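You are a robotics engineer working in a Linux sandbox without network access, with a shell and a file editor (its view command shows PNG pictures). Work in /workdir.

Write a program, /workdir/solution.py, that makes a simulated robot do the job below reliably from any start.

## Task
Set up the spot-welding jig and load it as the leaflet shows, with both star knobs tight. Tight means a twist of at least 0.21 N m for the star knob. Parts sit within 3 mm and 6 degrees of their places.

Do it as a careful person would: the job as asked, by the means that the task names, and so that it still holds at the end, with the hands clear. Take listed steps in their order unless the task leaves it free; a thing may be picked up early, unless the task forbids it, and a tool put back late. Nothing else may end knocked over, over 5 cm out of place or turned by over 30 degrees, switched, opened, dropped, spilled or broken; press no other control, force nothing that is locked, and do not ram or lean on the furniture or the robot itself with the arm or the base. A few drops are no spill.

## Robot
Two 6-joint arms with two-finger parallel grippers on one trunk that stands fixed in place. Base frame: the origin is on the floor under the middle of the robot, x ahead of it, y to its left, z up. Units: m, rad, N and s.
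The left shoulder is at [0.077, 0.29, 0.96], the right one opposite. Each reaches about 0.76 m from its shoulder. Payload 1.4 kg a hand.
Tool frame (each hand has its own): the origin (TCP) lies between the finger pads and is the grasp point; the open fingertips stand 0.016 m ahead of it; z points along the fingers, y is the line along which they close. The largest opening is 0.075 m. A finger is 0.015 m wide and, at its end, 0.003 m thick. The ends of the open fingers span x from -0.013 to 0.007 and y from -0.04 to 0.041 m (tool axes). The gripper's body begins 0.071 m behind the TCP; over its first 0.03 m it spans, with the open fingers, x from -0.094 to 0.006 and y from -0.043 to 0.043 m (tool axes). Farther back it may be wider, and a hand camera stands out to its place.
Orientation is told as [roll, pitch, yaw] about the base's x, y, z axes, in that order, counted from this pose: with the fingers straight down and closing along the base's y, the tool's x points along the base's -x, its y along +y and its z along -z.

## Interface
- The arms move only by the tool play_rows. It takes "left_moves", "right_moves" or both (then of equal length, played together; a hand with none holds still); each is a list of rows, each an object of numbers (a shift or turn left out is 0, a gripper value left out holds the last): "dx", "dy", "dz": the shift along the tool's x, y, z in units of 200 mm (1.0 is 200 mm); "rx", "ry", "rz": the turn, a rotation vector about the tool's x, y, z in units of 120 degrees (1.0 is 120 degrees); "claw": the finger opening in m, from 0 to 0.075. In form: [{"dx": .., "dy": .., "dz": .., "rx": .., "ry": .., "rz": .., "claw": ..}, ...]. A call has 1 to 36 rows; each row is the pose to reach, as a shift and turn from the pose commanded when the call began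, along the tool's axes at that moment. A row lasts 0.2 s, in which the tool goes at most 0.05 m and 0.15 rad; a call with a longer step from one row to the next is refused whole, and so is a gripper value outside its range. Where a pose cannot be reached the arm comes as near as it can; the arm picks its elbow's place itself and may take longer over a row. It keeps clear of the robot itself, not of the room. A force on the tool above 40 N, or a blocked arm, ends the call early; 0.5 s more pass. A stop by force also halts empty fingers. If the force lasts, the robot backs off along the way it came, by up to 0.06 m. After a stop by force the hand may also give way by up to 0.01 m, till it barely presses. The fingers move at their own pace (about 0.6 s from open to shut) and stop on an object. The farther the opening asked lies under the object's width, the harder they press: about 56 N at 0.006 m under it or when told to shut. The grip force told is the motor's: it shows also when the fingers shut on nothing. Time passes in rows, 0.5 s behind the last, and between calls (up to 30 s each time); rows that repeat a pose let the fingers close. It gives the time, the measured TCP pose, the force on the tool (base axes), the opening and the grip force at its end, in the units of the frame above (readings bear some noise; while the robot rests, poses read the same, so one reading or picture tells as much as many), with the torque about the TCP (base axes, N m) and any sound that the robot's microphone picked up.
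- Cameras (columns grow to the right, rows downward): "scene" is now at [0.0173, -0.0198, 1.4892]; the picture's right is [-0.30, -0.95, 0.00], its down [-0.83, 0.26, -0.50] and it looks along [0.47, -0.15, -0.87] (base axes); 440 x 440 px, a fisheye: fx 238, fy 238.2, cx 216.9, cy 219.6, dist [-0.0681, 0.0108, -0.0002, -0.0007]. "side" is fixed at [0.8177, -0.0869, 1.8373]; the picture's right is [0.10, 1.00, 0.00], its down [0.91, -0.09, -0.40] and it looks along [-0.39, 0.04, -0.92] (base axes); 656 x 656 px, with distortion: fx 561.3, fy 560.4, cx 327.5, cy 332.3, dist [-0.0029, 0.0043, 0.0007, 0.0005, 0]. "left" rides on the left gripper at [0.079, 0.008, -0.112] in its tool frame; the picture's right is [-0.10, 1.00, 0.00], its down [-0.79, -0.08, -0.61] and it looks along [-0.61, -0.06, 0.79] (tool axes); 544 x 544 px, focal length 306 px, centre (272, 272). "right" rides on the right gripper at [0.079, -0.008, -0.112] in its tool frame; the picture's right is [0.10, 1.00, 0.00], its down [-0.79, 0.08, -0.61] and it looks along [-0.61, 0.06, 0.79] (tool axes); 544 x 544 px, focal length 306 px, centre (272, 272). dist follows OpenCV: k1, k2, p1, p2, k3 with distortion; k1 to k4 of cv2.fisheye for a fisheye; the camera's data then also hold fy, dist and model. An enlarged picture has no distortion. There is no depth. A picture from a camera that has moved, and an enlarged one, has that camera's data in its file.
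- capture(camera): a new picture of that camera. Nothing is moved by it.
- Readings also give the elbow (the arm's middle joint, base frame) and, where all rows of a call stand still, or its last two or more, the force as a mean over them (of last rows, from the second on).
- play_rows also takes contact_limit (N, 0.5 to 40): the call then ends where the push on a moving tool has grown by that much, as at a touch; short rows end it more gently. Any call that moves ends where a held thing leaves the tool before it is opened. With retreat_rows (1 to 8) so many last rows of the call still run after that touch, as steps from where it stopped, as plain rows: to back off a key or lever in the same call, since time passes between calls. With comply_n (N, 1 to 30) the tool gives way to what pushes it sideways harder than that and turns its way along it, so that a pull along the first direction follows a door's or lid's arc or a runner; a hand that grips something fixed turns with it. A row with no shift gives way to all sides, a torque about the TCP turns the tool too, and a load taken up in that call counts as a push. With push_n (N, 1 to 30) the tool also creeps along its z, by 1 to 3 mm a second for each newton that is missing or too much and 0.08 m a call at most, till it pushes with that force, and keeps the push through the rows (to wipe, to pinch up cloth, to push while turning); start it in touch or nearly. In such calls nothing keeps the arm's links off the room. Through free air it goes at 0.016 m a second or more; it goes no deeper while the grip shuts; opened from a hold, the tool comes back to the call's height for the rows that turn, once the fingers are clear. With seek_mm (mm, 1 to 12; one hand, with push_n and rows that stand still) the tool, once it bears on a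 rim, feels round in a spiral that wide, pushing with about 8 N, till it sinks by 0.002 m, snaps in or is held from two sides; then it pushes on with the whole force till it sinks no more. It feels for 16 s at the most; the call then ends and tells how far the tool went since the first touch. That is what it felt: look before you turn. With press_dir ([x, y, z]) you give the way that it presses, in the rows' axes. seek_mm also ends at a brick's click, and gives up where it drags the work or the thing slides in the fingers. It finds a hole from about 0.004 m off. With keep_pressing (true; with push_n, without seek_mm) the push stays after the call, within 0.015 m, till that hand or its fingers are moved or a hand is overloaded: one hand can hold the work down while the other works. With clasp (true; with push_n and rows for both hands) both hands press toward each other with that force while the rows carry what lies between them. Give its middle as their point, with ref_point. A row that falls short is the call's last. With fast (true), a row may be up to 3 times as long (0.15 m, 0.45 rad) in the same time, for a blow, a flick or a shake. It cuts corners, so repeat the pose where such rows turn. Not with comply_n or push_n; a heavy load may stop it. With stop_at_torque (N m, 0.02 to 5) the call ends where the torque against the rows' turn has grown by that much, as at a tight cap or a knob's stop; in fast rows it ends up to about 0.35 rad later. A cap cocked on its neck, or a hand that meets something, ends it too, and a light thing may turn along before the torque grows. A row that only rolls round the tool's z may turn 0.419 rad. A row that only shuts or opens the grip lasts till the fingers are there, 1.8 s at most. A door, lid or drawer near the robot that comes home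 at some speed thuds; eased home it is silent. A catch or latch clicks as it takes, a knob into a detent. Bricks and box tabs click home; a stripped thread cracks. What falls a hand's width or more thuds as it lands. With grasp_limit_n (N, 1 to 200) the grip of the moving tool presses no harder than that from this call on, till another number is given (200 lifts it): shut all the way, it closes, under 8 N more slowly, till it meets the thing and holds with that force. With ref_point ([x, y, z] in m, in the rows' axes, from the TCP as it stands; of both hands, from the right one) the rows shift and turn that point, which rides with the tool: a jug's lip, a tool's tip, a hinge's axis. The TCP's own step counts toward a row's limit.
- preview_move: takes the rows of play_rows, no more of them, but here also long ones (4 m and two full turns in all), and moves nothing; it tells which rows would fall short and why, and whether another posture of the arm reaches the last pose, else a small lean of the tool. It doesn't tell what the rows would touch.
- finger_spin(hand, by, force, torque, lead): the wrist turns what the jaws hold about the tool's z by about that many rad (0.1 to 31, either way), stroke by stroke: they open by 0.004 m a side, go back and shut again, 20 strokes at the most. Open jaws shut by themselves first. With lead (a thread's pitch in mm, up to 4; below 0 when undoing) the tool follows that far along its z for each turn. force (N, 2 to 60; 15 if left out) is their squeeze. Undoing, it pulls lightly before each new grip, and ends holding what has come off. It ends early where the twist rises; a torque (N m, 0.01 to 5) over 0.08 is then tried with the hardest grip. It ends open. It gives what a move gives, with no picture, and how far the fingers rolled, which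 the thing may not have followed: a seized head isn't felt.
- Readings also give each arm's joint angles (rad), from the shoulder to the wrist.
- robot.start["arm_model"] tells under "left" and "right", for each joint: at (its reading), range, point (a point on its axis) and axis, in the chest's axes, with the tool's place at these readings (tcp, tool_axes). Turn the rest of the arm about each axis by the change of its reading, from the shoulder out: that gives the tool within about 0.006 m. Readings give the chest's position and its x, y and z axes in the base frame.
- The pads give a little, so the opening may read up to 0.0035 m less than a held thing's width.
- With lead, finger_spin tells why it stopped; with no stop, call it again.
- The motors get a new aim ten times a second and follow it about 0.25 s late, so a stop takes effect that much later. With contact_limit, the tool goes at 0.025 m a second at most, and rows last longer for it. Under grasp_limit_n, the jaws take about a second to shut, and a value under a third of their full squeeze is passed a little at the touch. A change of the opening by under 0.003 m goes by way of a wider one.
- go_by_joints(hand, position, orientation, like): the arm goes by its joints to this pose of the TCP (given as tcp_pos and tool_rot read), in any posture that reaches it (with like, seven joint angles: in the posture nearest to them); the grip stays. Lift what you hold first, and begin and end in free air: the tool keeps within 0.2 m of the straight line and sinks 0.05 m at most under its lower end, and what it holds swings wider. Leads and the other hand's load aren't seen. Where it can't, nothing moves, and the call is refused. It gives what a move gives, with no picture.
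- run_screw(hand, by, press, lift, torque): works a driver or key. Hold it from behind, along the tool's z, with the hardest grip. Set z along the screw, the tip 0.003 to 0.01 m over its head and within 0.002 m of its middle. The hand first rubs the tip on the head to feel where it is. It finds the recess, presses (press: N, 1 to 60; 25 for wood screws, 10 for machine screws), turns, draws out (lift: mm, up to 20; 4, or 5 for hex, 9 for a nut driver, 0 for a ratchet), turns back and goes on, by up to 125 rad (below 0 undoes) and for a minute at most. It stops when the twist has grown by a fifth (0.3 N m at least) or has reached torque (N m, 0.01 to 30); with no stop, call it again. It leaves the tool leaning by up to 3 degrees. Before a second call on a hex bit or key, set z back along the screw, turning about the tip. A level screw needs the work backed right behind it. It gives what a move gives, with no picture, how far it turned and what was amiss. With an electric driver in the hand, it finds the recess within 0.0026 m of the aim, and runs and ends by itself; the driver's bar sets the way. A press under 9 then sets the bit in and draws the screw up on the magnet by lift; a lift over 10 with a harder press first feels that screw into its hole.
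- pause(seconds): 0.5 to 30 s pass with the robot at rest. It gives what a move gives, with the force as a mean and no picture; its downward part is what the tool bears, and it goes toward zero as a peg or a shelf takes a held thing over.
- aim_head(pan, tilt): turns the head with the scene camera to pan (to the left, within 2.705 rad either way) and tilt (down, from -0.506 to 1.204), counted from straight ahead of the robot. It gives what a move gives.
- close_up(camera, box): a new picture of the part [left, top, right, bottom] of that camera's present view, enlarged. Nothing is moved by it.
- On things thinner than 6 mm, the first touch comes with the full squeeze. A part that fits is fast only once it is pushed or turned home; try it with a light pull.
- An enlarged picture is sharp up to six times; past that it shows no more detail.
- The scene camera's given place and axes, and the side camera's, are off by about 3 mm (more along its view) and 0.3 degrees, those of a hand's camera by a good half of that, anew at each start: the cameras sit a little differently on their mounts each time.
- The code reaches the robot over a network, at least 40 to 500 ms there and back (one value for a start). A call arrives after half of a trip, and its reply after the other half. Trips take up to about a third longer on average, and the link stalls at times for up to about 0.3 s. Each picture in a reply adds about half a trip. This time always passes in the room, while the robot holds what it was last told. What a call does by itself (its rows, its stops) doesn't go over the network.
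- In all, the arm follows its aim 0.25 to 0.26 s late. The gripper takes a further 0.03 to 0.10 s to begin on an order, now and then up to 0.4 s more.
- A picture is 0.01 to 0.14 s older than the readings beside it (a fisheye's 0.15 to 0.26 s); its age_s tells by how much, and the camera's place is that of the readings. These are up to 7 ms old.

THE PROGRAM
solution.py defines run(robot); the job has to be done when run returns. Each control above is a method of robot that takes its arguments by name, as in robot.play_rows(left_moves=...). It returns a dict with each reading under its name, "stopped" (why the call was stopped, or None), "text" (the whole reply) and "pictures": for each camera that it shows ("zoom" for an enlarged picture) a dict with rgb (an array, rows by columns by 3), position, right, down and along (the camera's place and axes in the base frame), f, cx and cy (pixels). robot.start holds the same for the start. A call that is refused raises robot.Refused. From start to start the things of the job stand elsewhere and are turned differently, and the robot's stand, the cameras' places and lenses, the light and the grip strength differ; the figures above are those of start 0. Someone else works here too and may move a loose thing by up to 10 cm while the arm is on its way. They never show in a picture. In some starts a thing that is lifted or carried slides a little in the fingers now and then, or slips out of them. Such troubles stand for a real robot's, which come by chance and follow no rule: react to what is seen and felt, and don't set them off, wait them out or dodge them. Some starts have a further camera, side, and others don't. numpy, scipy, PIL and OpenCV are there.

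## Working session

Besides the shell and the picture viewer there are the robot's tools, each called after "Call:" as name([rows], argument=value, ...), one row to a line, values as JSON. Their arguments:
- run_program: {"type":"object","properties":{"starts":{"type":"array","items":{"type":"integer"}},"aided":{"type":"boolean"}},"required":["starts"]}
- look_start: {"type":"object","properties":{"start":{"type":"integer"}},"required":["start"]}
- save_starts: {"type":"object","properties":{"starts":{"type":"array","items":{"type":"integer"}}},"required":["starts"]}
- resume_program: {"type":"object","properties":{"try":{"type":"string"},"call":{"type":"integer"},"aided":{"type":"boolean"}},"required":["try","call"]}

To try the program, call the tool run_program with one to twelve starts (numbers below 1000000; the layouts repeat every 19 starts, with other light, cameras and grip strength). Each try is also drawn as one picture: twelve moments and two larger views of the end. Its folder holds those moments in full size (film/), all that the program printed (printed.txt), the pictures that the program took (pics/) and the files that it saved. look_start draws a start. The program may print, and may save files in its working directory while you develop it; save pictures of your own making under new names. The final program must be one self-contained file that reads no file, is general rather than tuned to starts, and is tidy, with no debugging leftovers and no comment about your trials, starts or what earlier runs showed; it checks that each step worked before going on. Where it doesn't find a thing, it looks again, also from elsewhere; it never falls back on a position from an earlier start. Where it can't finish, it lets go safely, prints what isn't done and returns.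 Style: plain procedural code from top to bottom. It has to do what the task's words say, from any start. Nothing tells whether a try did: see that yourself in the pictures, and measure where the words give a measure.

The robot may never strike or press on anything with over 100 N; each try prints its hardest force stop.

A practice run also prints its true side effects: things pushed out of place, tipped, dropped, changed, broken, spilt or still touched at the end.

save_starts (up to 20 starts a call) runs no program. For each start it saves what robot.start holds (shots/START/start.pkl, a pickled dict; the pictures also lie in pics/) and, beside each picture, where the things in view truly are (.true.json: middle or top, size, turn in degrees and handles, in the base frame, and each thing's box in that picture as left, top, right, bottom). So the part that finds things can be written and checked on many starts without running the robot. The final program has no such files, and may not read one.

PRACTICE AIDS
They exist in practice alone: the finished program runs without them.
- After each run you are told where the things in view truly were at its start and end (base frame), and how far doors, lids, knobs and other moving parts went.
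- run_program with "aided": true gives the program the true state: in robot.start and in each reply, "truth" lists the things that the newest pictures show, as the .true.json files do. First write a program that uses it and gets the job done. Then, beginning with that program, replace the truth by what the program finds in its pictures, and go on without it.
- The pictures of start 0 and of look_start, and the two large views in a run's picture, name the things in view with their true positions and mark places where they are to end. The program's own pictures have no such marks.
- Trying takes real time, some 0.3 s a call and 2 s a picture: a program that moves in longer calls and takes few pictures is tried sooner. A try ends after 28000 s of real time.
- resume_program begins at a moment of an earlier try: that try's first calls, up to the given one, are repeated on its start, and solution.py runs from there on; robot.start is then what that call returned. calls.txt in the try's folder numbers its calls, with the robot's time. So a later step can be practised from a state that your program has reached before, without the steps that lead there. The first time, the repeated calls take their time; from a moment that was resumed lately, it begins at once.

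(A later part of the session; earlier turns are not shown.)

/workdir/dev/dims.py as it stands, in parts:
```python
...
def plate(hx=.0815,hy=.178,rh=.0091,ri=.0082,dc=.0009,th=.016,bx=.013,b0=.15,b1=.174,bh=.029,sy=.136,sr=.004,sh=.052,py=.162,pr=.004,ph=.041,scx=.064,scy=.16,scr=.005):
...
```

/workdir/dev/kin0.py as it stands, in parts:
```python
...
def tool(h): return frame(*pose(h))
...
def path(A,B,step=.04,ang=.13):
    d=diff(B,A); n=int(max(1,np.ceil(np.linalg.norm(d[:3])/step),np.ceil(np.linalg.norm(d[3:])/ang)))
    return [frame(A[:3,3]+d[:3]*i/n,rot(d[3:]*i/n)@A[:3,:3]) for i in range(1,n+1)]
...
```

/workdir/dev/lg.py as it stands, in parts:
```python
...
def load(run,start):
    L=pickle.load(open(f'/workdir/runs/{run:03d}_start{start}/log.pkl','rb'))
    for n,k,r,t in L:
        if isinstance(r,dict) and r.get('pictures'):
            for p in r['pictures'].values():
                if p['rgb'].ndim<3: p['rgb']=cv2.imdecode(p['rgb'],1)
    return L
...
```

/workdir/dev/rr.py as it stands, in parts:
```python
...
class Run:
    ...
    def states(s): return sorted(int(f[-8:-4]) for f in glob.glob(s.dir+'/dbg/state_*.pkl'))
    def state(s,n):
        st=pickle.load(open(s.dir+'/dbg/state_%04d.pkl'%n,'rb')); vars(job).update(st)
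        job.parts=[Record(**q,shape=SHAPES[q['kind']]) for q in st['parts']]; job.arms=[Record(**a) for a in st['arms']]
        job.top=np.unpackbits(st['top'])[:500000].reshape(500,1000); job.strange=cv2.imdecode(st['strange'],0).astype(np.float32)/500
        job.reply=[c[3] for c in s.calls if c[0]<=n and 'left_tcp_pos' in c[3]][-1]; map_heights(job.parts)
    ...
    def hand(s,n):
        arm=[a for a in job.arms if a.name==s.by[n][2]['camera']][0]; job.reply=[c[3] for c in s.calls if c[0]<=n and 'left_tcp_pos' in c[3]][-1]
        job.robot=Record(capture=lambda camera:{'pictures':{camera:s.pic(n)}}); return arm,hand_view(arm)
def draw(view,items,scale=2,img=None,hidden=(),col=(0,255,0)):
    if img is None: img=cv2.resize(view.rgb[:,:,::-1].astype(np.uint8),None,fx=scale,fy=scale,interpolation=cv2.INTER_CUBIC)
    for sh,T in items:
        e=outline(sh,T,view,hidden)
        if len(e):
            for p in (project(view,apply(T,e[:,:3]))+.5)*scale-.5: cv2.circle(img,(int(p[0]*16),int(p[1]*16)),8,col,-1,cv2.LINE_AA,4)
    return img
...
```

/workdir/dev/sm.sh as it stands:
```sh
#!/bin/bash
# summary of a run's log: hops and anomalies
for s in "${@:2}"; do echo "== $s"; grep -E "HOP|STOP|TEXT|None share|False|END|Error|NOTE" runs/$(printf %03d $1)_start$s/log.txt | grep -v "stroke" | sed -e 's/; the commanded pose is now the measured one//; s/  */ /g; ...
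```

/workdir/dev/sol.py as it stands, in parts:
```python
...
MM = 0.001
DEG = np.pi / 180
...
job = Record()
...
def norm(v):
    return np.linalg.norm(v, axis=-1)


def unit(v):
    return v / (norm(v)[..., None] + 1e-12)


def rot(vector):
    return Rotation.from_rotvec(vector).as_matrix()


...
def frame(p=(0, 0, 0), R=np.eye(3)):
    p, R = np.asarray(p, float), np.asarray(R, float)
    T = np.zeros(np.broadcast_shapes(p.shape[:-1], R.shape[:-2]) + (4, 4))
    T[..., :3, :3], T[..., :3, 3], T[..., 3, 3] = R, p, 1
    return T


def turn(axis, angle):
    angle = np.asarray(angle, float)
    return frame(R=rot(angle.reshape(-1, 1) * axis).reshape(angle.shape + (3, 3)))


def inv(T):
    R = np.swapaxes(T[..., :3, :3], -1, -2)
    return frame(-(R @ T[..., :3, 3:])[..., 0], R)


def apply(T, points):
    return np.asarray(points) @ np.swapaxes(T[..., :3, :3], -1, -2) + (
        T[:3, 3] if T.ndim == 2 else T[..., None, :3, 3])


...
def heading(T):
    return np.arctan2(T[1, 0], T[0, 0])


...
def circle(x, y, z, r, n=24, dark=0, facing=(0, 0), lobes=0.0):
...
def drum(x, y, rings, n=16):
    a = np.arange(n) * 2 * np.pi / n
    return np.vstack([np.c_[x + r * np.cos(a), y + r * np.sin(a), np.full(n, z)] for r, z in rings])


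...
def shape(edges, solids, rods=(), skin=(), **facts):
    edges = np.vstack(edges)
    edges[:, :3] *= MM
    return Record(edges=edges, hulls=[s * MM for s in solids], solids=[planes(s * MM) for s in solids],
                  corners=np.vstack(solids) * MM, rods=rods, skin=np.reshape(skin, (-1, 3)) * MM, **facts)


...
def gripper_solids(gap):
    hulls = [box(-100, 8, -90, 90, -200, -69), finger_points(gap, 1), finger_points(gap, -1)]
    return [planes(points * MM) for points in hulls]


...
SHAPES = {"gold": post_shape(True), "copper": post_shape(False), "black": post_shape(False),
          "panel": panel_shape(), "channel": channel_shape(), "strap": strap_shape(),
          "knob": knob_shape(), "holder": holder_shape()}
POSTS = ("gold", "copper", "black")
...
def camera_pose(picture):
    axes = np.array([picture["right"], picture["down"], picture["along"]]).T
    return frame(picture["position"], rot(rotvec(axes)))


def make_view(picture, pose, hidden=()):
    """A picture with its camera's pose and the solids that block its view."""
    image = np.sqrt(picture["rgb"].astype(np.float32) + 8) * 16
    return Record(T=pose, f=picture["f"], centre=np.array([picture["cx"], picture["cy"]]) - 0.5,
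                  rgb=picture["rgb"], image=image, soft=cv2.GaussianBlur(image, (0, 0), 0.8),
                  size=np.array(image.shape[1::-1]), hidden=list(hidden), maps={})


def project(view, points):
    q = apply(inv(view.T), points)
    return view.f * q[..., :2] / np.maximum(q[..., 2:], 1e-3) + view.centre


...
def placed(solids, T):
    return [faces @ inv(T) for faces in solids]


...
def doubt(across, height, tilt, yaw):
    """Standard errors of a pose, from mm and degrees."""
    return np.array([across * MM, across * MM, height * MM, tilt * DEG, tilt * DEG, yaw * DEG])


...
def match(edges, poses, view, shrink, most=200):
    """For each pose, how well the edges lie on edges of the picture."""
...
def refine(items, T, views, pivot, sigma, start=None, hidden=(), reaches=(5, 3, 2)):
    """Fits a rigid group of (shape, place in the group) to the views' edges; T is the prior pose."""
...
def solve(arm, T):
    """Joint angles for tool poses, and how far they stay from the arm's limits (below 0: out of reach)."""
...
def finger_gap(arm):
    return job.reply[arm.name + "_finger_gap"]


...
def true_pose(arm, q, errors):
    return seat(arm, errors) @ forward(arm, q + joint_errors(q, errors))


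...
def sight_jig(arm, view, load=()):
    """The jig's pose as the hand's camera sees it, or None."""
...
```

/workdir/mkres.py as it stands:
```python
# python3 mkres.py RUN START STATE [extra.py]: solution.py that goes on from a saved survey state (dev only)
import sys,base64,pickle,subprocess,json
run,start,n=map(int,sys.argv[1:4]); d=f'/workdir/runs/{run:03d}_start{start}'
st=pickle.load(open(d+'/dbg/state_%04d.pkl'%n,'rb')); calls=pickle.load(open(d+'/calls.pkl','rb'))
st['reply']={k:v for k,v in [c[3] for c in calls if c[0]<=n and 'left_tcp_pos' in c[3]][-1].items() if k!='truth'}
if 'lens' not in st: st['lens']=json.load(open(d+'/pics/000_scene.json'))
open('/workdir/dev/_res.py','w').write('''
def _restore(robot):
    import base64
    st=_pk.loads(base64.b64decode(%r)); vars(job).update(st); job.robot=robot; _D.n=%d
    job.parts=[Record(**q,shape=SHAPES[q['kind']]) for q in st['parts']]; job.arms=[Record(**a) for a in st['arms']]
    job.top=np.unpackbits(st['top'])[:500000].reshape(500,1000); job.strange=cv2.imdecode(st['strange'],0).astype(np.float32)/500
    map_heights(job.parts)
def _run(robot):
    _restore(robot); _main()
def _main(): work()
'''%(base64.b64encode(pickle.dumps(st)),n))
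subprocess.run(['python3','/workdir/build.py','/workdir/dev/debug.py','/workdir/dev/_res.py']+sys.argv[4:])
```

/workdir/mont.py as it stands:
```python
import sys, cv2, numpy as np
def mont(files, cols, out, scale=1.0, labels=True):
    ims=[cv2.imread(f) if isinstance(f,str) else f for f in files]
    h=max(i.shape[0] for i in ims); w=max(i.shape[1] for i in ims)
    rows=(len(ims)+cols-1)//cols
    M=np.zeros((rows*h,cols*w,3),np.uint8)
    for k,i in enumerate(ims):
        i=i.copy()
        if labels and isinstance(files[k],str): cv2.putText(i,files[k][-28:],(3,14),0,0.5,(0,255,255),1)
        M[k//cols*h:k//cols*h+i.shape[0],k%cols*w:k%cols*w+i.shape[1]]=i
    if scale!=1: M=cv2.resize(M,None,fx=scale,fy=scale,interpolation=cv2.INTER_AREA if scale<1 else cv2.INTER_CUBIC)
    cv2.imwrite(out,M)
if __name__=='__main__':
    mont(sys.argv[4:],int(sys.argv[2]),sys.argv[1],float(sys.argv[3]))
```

```bash
cd /workdir; OMP_NUM_THREADS=1 python3 - <<'E'
import sys,re; sys.path.insert(0,'dev')
from rr import *
R=Run(10,2); R.state(218); arm=job.arms[0]; print(job.plate[:3,3],heading(job.plate),arm.bend)
fix=frame((.46,.2,.758))@inv(job.plate)
for run in (12,11):
  R2=Run(run,2)
  for l in open(R2.dir+'/log.txt'):
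    m=re.match(r'\s*(\d+)\s+\d+ (\S+) 0\.9\d \[([^\]]*)\]',l)
    if not m: continue
    n=int(m[1]); d=np.array(m[3].split(),float)*np.r_[[MM]*3,[DEG]*3]
    p=list(R2.by[n][4].values())[0]; q=solve(arm,camera_pose(p)@inv(arm.mount))[0]; T=true_pose(arm,q,arm.errors)
    T=fix@frame(T[:3,3]+d[:3],rot(d[3:])@T[:3,:3]); qt,sl=solve(arm,T)
    w=T[:3,3]-T[:3,:3]@arm.tcp-arm.base; pitch=qt[1:4].sum()-np.pi
    sw=np.arctan2(w[1],w[0]); pit=np.arctan2(-(np.cos(sw)*T[0,2]+np.sin(sw)*T[1,2]),-T[2,2])
    span=np.hypot(norm(w[:2])-arm.links[0]+arm.links[3]*np.sin(pit),w[2]+arm.links[3]*np.cos(pit))
    print(n,'read',q,'true',qt,'span %.4f'%span)
E
```

```text
[0.47 0.2  0.76] -0.0006699666618258628 0.24018048764529557
220 read [-0.26  1.19  0.66  0.94 -0.39 -0.92] true [-0.24  1.35  0.42  1.17 -0.39 -0.95] span 0.5142
222 read [-0.26  1.19  0.64  0.94 -0.39 -0.92] true [-0.24  1.32  0.4   1.14 -0.39 -0.95] span 0.5146
224 read [-0.26  1.19  0.64  0.94 -0.39 -0.92] true [-0.24  1.32  0.4   1.14 -0.39 -0.95] span 0.5146
226 read [-0.26  1.19  0.64  0.94 -0.39 -0.92] true [-0.24  1.32  0.4   1.14 -0.39 -0.95] span 0.5147
229 read [-0.26  1.15  0.77  0.88 -0.39 -0.92] true [-0.24  1.27  0.53  1.07 -0.39 -0.95] span 0.5108
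230 read [-0.26  1.15  0.77  0.88 -0.39 -0.92] true [-0.24  1.27  0.54  1.07 -0.39 -0.95] span 0.5103
232 read [-0.26  1.08  0.91  0.82 -0.38 -0.92] true [-0.24  1.18  0.72  0.99 -0.39 -0.95] span 0.5018
233 read [-0.26  1.08  0.91  0.82 -0.38 -0.92] true [-0.24  1.18  0.72  0.99 -0.39 -0.95] span 0.5018
235 read [-0.26  0.97  1.11  0.73 -0.39 -0.92] true [-0.24  1.06  0.95  0.88 -0.39 -0.95] span 0.4839
236 read [-0.26  0.97  1.11  0.73 -0.39 -0.92] true [-0.24  1.06  0.95  0.88 -0.39 -0.95] span 0.4839
238 read [-0.26  1.05  0.93  0.8  -0.39 -0.93] true [-0.24  1.15  0.74  0.97 -0.39 -0.95] span 0.5003
239 read [-0.26  1.05  0.93  0.8  -0.39 -0.93] true [-0.24  1.15  0.74  0.97 -0.39 -0.95] span 0.5003
241 read [-0.26  1.12  0.8   0.87 -0.39 -0.92] true [-0.24  1.24  0.57  1.06 -0.39 -0.95] span 0.5093
242 read [-0.26  1.12  0.8   0.87 -0.39 -0.92] true [-0.24  1.24  0.57  1.06 -0.39 -0.95] span 0.5093
244 read [-0.26  1.2   0.63  0.95 -0.39 -0.92] true [-0.24  1.34  0.39  1.16 -0.39 -0.95] span 0.5148
245 read [-0.26  1.2   0.62  0.96 -0.39 -0.92] true [-0.24  1.32  0.39  1.15 -0.39 -0.95] span 0.5148
226 read [-0.26  1.2   0.55  0.99 -0.39 -0.92] true [-0.24  1.26  0.45  1.11 -0.4  -0.95] span 0.5135
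228 read [-0.26  1.21  0.6   0.95 -0.39 -0.93] true [-0.24  1.34  0.38  1.14 -0.4  -0.95] span 0.5151
233 read [-0.26  1.16  0.64  0.92 -0.38 -0.92] true [-0.25  1.32  0.41  1.15 -0.39 -0.95] span 0.5143
236 read [-0.26  1.17  0.63  0.92 -0.38 -0.92] true [-0.25  1.29  0.4   1.12 -0.39 -0.95] span 0.5147
238 read [-0.26  1.16  0.54  1.02 -0.38 -0.92] true [-0.25  1.2   0.49  1.12 -0.39 -0.95] span 0.5124
240 read [-0.26  1.16  0.53  1.14 -0.38 -0.92] true [-0.25  1.19  0.51  1.23 -0.39 -0.95] span 0.5115
```

```bash
cd /workdir
OMP_NUM_THREADS=1 python3 - <<'E'
import sys,re; sys.path.insert(0,'dev')
from rr import *
for s,rng in ((13,range(395,420)),(13,range(436,450)),(0,range(400,410))):
  R=Run(10,s); log=open(R.dir+'/log.txt').read().split('\n'); print()
  for n in rng:
    r=R.by[n][3]; t=[(t['centre'],t['tilt']) for t in r.get('truth',[]) if 'knob' in t['name'] and t['centre'][2]>.79]
    l=[x[11:60].strip() for x in log if x[:4].strip()==str(n) and ('home' in x or 'inhand' in x)]
    if l: print(n,t,l)
E
```

```text
395 [([0.462, 0.336, 0.831], 1)] ['inhand [-0.2 -0.   0.2 -0.  -0.3 -0.1] share 0.9']
399 [([0.463, 0.338, 0.819], 0)] ['home False [ 0.4  0.6  4.9  0.1 -0.   0. ] F [-0']
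401 [([0.464, 0.336, 0.831], 1)] ['inhand [ 0.   0.  -0.1 -0.   0.  -0.1] share 0.9']
403 [([0.463, 0.337, 0.819], 1)] ['home False [ 0.5 -0.3  5.1  0.  -0.3  0.1] F [3.']
405 [([0.463, 0.336, 0.829], 1)] ['inhand [-0.1 -0.   0.2 -0.1  0.  -0.1] share 0.9']
407 [([0.461, 0.338, 0.819], 1)] ['home False [-1.   0.2  4.   0.   0.1  0. ] F [0.']
409 [([0.463, 0.337, 0.829], 0)] ['inhand [ 0.   0.  -0.  -0.   0.  -0.1] share 0.9']
411 [([0.463, 0.337, 0.819], 1)] ['home False [ 0.4  0.   4.6 -0.  -0.2 -0. ] F [-0']
413 [([0.461, 0.337, 0.83], 0)] ['inhand [ 0.   0.  -0.  -0.1  0.  -0. ] share 0.9']
417 [([0.464, 0.338, 0.819], 1)] ['home False [ 1.7  0.7  4.5  0.3 -0.4 -0.1] F [3.']

436 [([0.463, 0.334, 0.831], 0)] ['inhand [-0.2 -0.1  0.3  0.  -0.2 -0.1] share 0.9']
440 [([0.465, 0.336, 0.819], 0)] ['home False [ 0.6  0.1  3.1 -0.1 -0.1  0.1] F [-0']
442 [([0.465, 0.336, 0.831], 1)] ['inhand [-0.1  0.   0.1 -0.1 -0.   0. ] share 0.9']
444 [([0.467, 0.336, 0.819], 0)] ['home False [ 2.2  0.4  3.3  0.  -0.5 -0. ] F [-1']
446 [([0.465, 0.335, 0.831], 0)] ['inhand [-0.  -0.   0.1 -0.   0.  -0. ] share 0.9']
448 [([0.465, 0.336, 0.819], 0)] ['home False [ 1.2  0.3  3.1 -0.2 -0.2  0.1] F [-1']

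401 [([0.461, -0.235, 0.83], 1)] ['inhand [-0.6  0.1  0.6 -0.1 -0.4  0. ] share 0.8']
403 [([0.463, -0.235, 0.819], 1)] ['home False [ 0.8  0.7  3.7  0.  -0.1  0. ] F [-0']
405 [([0.46, -0.235, 0.828], 0)] ['inhand [-0.2  0.1  0.2 -0.1 -0.2 -0. ] share 0.7']
409 [([0.46, -0.236, 0.816], 0)] ['home True [-1.4 -0.6  0.9 -0.2  0.4 -0.1] F [0.5']
```

```bash
cd /workdir; cat > dev/cases.py <<'E'
# collects in-hand views with the true pose of the part (aided runs) into v/cases.pkl
from rr import *
import re
NAME={'locating post':'gold','rest post':'black','backing post':'copper','ribbed panel':'panel','steel channel':'channel','clamp strap':'strap','star knob':'knob'}
MID={'gold':28,'black':21,'copper':21,'panel':9.65,'channel':10.8,'strap':6,'knob':9}
if __name__=='__main__':
  C=[]
  for d in sys.argv[1:]:
    run,s=map(int,re.findall(r'\d+',d)[-2:]); R=Run(run,s); L=open(R.dir+'/log.txt').read().split('\n'); last=None; k=0
    for i,l in enumerate(L):
        if ' HOP ' in l: kind=l.split()[3]; st=max(x for x in R.states() if x<=int(l[:4])); k=0; hop=l
        if 'inhand' in l and ' jig ' in L[i+1] and 'None' not in L[i+1] and k<2:
            k+=1; n=int(l[:4]); R.state(st); 
            if not job.arms[0].sightings or not job.arms[1].sightings:
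                nx=[x for x in R.states() if x>n]; parts=job.parts
                if not nx: continue
                R.state(nx[0]); job.parts=parts
            arm,v=R.hand(n); tr=[t for t in R.by[n][3].get('truth',[]) if NAME.get(t['name'])==kind]
            if not tr: continue
            t=min(tr,key=lambda t:norm(np.array(t['centre'])-v.tool[:3,3]))
            job.held=min([q for q in job.parts if q.kind==kind and not q.seated],key=lambda q:norm(q.T[:2,3]-np.array(re.findall(r'\[(.*?)\]',hop)[0].split(),float)[:2]))
            p=job.plate[:3,3]; true=frame((round((p[0]-.01)*20)/20+.01,round(p[1]*20)/20,.758))
            c=apply(job.plate@inv(true),t['centre']); yaw=(t['yaw']+{'panel':90,'knob':30,'channel':90}.get(kind,0))*DEG
            T=frame(c)@turn(Z,yaw)@frame(-Z*MID[kind]*MM)
            J=sight_jig(arm,v,[(SHAPES[kind],T)])
            if J is None: continue
            C.append(dict(id=(run,s,n),kind=kind,rgb=v.rgb,f=v.f,c=v.centre+.5,cam=v.T,tool=v.tool,gap=finger_gap(arm),T=J@inv(job.plate)@T,tilt=t['tilt']))
  pickle.dump(C,open('/workdir/v/cases.pkl','wb')); print(len(C))
E
cat > dev/t13.py <<'E'
from cases import *
C=pickle.load(open('/workdir/v/cases.pkl','rb'))
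def view_of(c): 
    v=make_view(dict(rgb=c['rgb'],f=c['f'],cx=c['c'][0],cy=c['c'][1]),c['cam'],placed(gripper_solids(c['gap']),c['tool'])); v.tool=c['tool']; return v
def bias(kind,sh,show=True):
    E=[]
    for c in C:
        if c['kind']!=kind or c['tilt']>2: continue
        v=view_of(c); m=Z*MID[kind]*MM; P=frame(apply(c['T'],m))
        f=refine([(sh,np.eye(4))],c['T'],[v],P,doubt(10,10,.7,2),reaches=(5,3,2,2))
        d=apply(f.T,m)-P[:3,3]; ray=unit(P[:3,3]-v.T[:3,3]); side=unit(np.cross(ray,Z))
        E.append(np.r_[d@ray*1000,d@np.cross(side,ray)*1000,d@side*1000,f.share,np.arccos(-ray[2])/DEG])
    E=np.array(E)
    if show: print(kind,len(E),'median',np.median(E,0),'sd',E.std(0),'depths',E[:14,0].round(1))
    return E
if __name__=='__main__':
    for kind in MID: bias(kind,SHAPES[kind])
E
cd dev; OMP_NUM_THREADS=1 python3 cases.py ../runs/009_* ../runs/010_* && OMP_NUM_THREADS=1 python3 t13.py
```

```text
71
gold 30 median [ 1.3   0.08 -0.06  0.93 33.65] sd [ 0.54  0.29  0.35  0.03 18.48] depths [1.4 1.7 1.7 0.4 0.8 1.  1.  1.9 1.2 0.6 0.9 0.7 2.4 1.8]
black 7 median [ 2.65  0.03 -0.22  0.93 32.33] sd [1.2  0.24 0.38 0.03 8.53] depths [3.5 2.9 1.  2.9 0.3 2.6 0.6]
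copper 6 median [ 1.75  0.19  0.16  0.95 32.6 ] sd [ 0.59  0.23  0.26  0.04 13.01] depths [1.  0.5 1.6 2.  2.1 1.9]
panel 3 median [-0.17  0.55 -0.19  0.95 31.97] sd [0.27 0.49 0.12 0.03 7.61] depths [-0.5  0.2 -0.2]
channel 4 median [ 2.76 -0.32  0.05  0.89 57.28] sd [ 1.83  0.56  0.42  0.08 17.37] depths [-0.1  1.7  4.6  3.8]
strap 4 median [ 0.16 -0.06  0.43  0.83 29.69] sd [0.44 0.04 0.22 0.05 2.72] depths [ 0.   0.5  0.3 -0.7]
knob 8 median [-4.78 -0.62 -0.06  0.92 33.9 ] sd [ 0.88  0.21  0.33  0.05 10.4 ] depths [-3.6 -2.6 -5.2 -4.6 -5.2 -5.2 -4.3 -4.9]
```

```bash
cd /workdir/dev; cat > t14.py <<'E'
from t13 import *
ims=[]
for kind,idx in eval(sys.argv[1]):
    c=[c for c in C if c['kind']==kind][idx]; v=view_of(c); sh=SHAPES[kind]; P=frame(apply(c['T'],Z*MID[kind]*MM)); ray=unit(P[:3,3]-v.T[:3,3])
    side=unit(np.cross(ray,Z)); P[:3,:3]=np.c_[side,np.cross(ray,side),ray]
    f=refine([(sh,np.eye(4))],c['T'],[v],P,np.r_[2*MM,2*MM,.01*MM,.005,.005,.02])
    v.rgb=(255*(v.rgb/255.)**.55).astype(np.uint8); sc=4 if kind!='channel' else 2; h=190//sc
    x,y=project(v,P[None,:3,3])[0].astype(int); im=draw(v,[(sh,f.T)],sc); raw=draw(v,[],sc)
    ims.append(np.vstack([a[max(y-h,0)*sc:,(x-h)*sc:(x+h)*sc][:2*h*sc] for a in (raw,im)])[:752,:376])
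cv2.imwrite('/workdir/v/a.png',np.hstack(ims))
E
OMP_NUM_THREADS=1 python3 t14.py "[('knob',2),('knob',5),('black',0),('channel',2)]"
```

```text
(no output)
```

View /workdir/v/a.png

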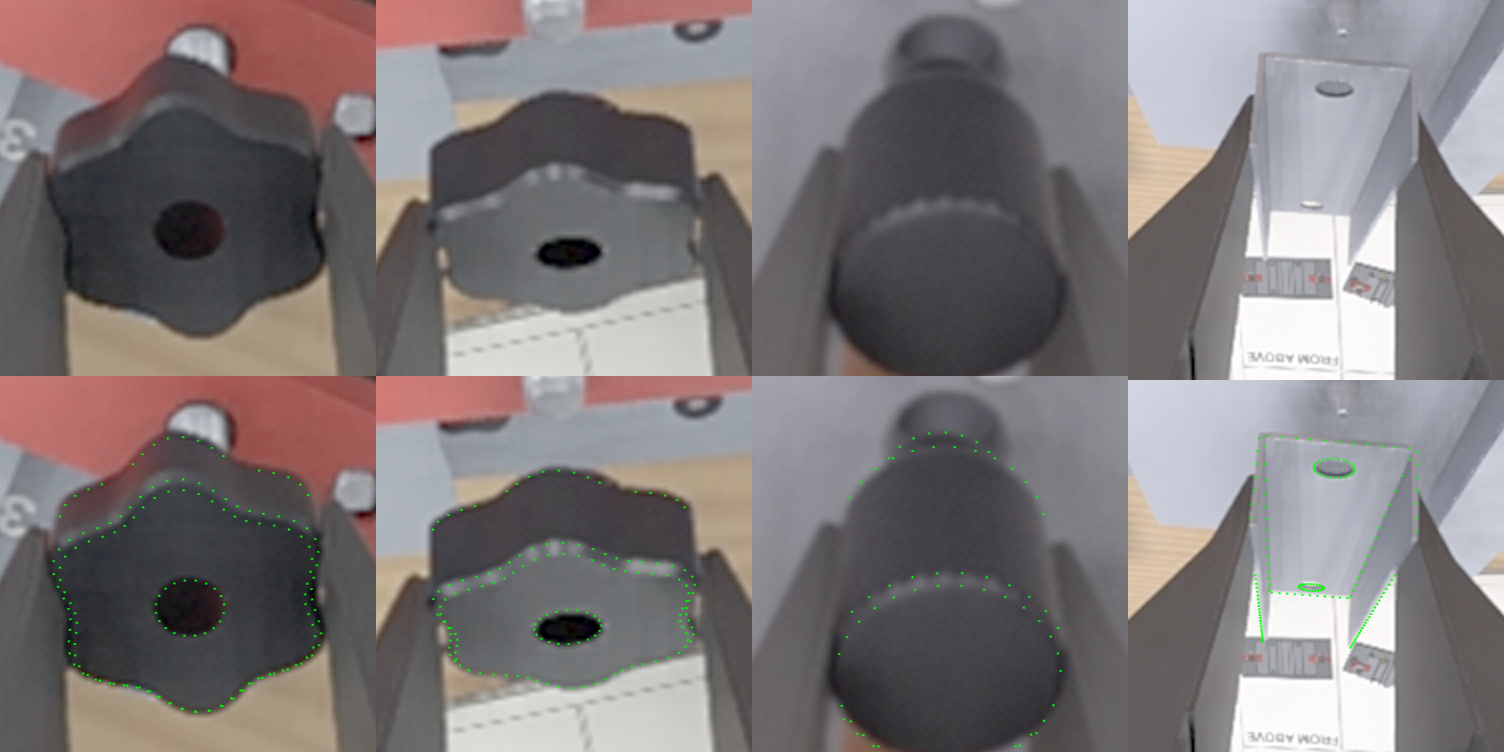

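```bash
cd /workdir/dev; cat > t15.py <<'E'
from t13 import *
def knob(rt,ro,zo,lo,zb):
    e=[circle(0,0,18,rt,60,lobes=lo),circle(0,0,zo,ro,60,facing=(1,1),lobes=lo),circle(0,0,zb,ro,60,facing=(1,0),lobes=lo),circle(0,0,18,4.1,20,dark=1)]
    return shape(e,[drum(0,0,[(15.8,7.3),(15.8,16.5)],12),drum(0,0,[(9,0),(9,7.3)],12)])
for p in [(15.4,16.1,17.1,1.3,7.3),(15.6,16.3,17.1,1.3,7.3),(15.7,16.5,17.2,1.3,7.3),(15.6,16.3,17.1,1.45,7.3),(15.6,16.3,17.1,1.15,7.3),(15.6,16.3,17.1,1.3,7.8),(15.6,16.3,17.1,1.3,6.8),(15.8,16.3,17.4,1.3,7.3)]:
    E=bias('knob',knob(*p),0); print(p,E.mean(0)[:4],E.std(0)[:3])
def post(pin,rt,ro,zo,zb,n):
    e=[circle(0,0,42,rt,n),circle(0,0,zo,ro,n,facing=(1,1)),circle(0,0,zb,ro,n),circle(0,0,1.3,8)]
    so=[drum(0,0,[(ro,zb-.2),(ro,zo),(rt,42)],24),drum(0,0,[(8,0),(8,14)])]; rods=[(0,0,ro,15,40),(0,0,8,1,14)]
    if pin: e.append(circle(0,0,42,4,12)); so.append(drum(0,0,[(4,42),(4,48),(1.3,56)],12)); rods.append((0,0,4,42,48))
    return shape(e,so,rods)
for p in [(11.6,12.5,41.1,14.2,32),(11.45,12.4,41.1,14.2,32),(11.6,12.5,41.1,14.8,32),(11.5,12.45,41.0,14.8,32),(11.45,12.4,41.0,14.6,40)]:
    for k in POSTS:
        E=bias(k,post(k=='gold',*p),0); print(p if k=='gold' else '',k[:3],E.mean(0)[[0,1,3]],E.std(0)[:1],end=' ')
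    print()
E
OMP_NUM_THREADS=1 python3 t15.py
```

```text
(15.4, 16.1, 17.1, 1.3, 7.3) [-2.07 -0.54 -0.1   0.91] [0.94 0.21 0.34]
(15.6, 16.3, 17.1, 1.3, 7.3) [-0.5  -0.5  -0.11  0.91] [0.96 0.21 0.34]
(15.7, 16.5, 17.2, 1.3, 7.3) [ 0.94 -0.46 -0.1   0.91] [1.12 0.21 0.34]
(15.6, 16.3, 17.1, 1.45, 7.3) [-0.32 -0.49 -0.11  0.9 ] [0.95 0.21 0.34]
(15.6, 16.3, 17.1, 1.15, 7.3) [-0.58 -0.5  -0.11  0.91] [0.95 0.21 0.35]
(15.6, 16.3, 17.1, 1.3, 7.8) [-1.26 -0.57 -0.1   0.92] [1.07 0.21 0.34]
(15.6, 16.3, 17.1, 1.3, 6.8) [ 0.49 -0.4  -0.11  0.9 ] [0.81 0.21 0.35]
(15.8, 16.3, 17.4, 1.3, 7.3) [ 0.75 -0.49 -0.12  0.88] [1.1  0.22 0.36]
(11.6, 12.5, 41.1, 14.2, 32) gol [1.26 0.11 0.93] [0.54]  cop [1.51 0.26 0.94] [0.59]  bla [1.97 0.07 0.93] [1.2] 
(11.45, 12.4, 41.1, 14.2, 32) gol [0.44 0.1  0.93] [0.64]  cop [0.7  0.24 0.94] [0.41]  bla [0.97 0.05 0.92] [1.34] 
(11.6, 12.5, 41.1, 14.8, 32) gol [0.82 0.05 0.93] [0.57]  cop [1.12 0.2  0.94] [0.78]  bla [1.73 0.03 0.93] [1.05] 
(11.5, 12.45, 41.0, 14.8, 32) gol [0.34 0.06 0.92] [0.51]  cop [0.62 0.2  0.94] [0.65]  bla [1.06 0.04 0.93] [1.15] 
(11.45, 12.4, 41.0, 14.6, 40) gol [0.11 0.06 0.92] [0.56]  cop [0.36 0.21 0.93] [0.54]  bla [0.67 0.05 0.93] [1.31] 
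```

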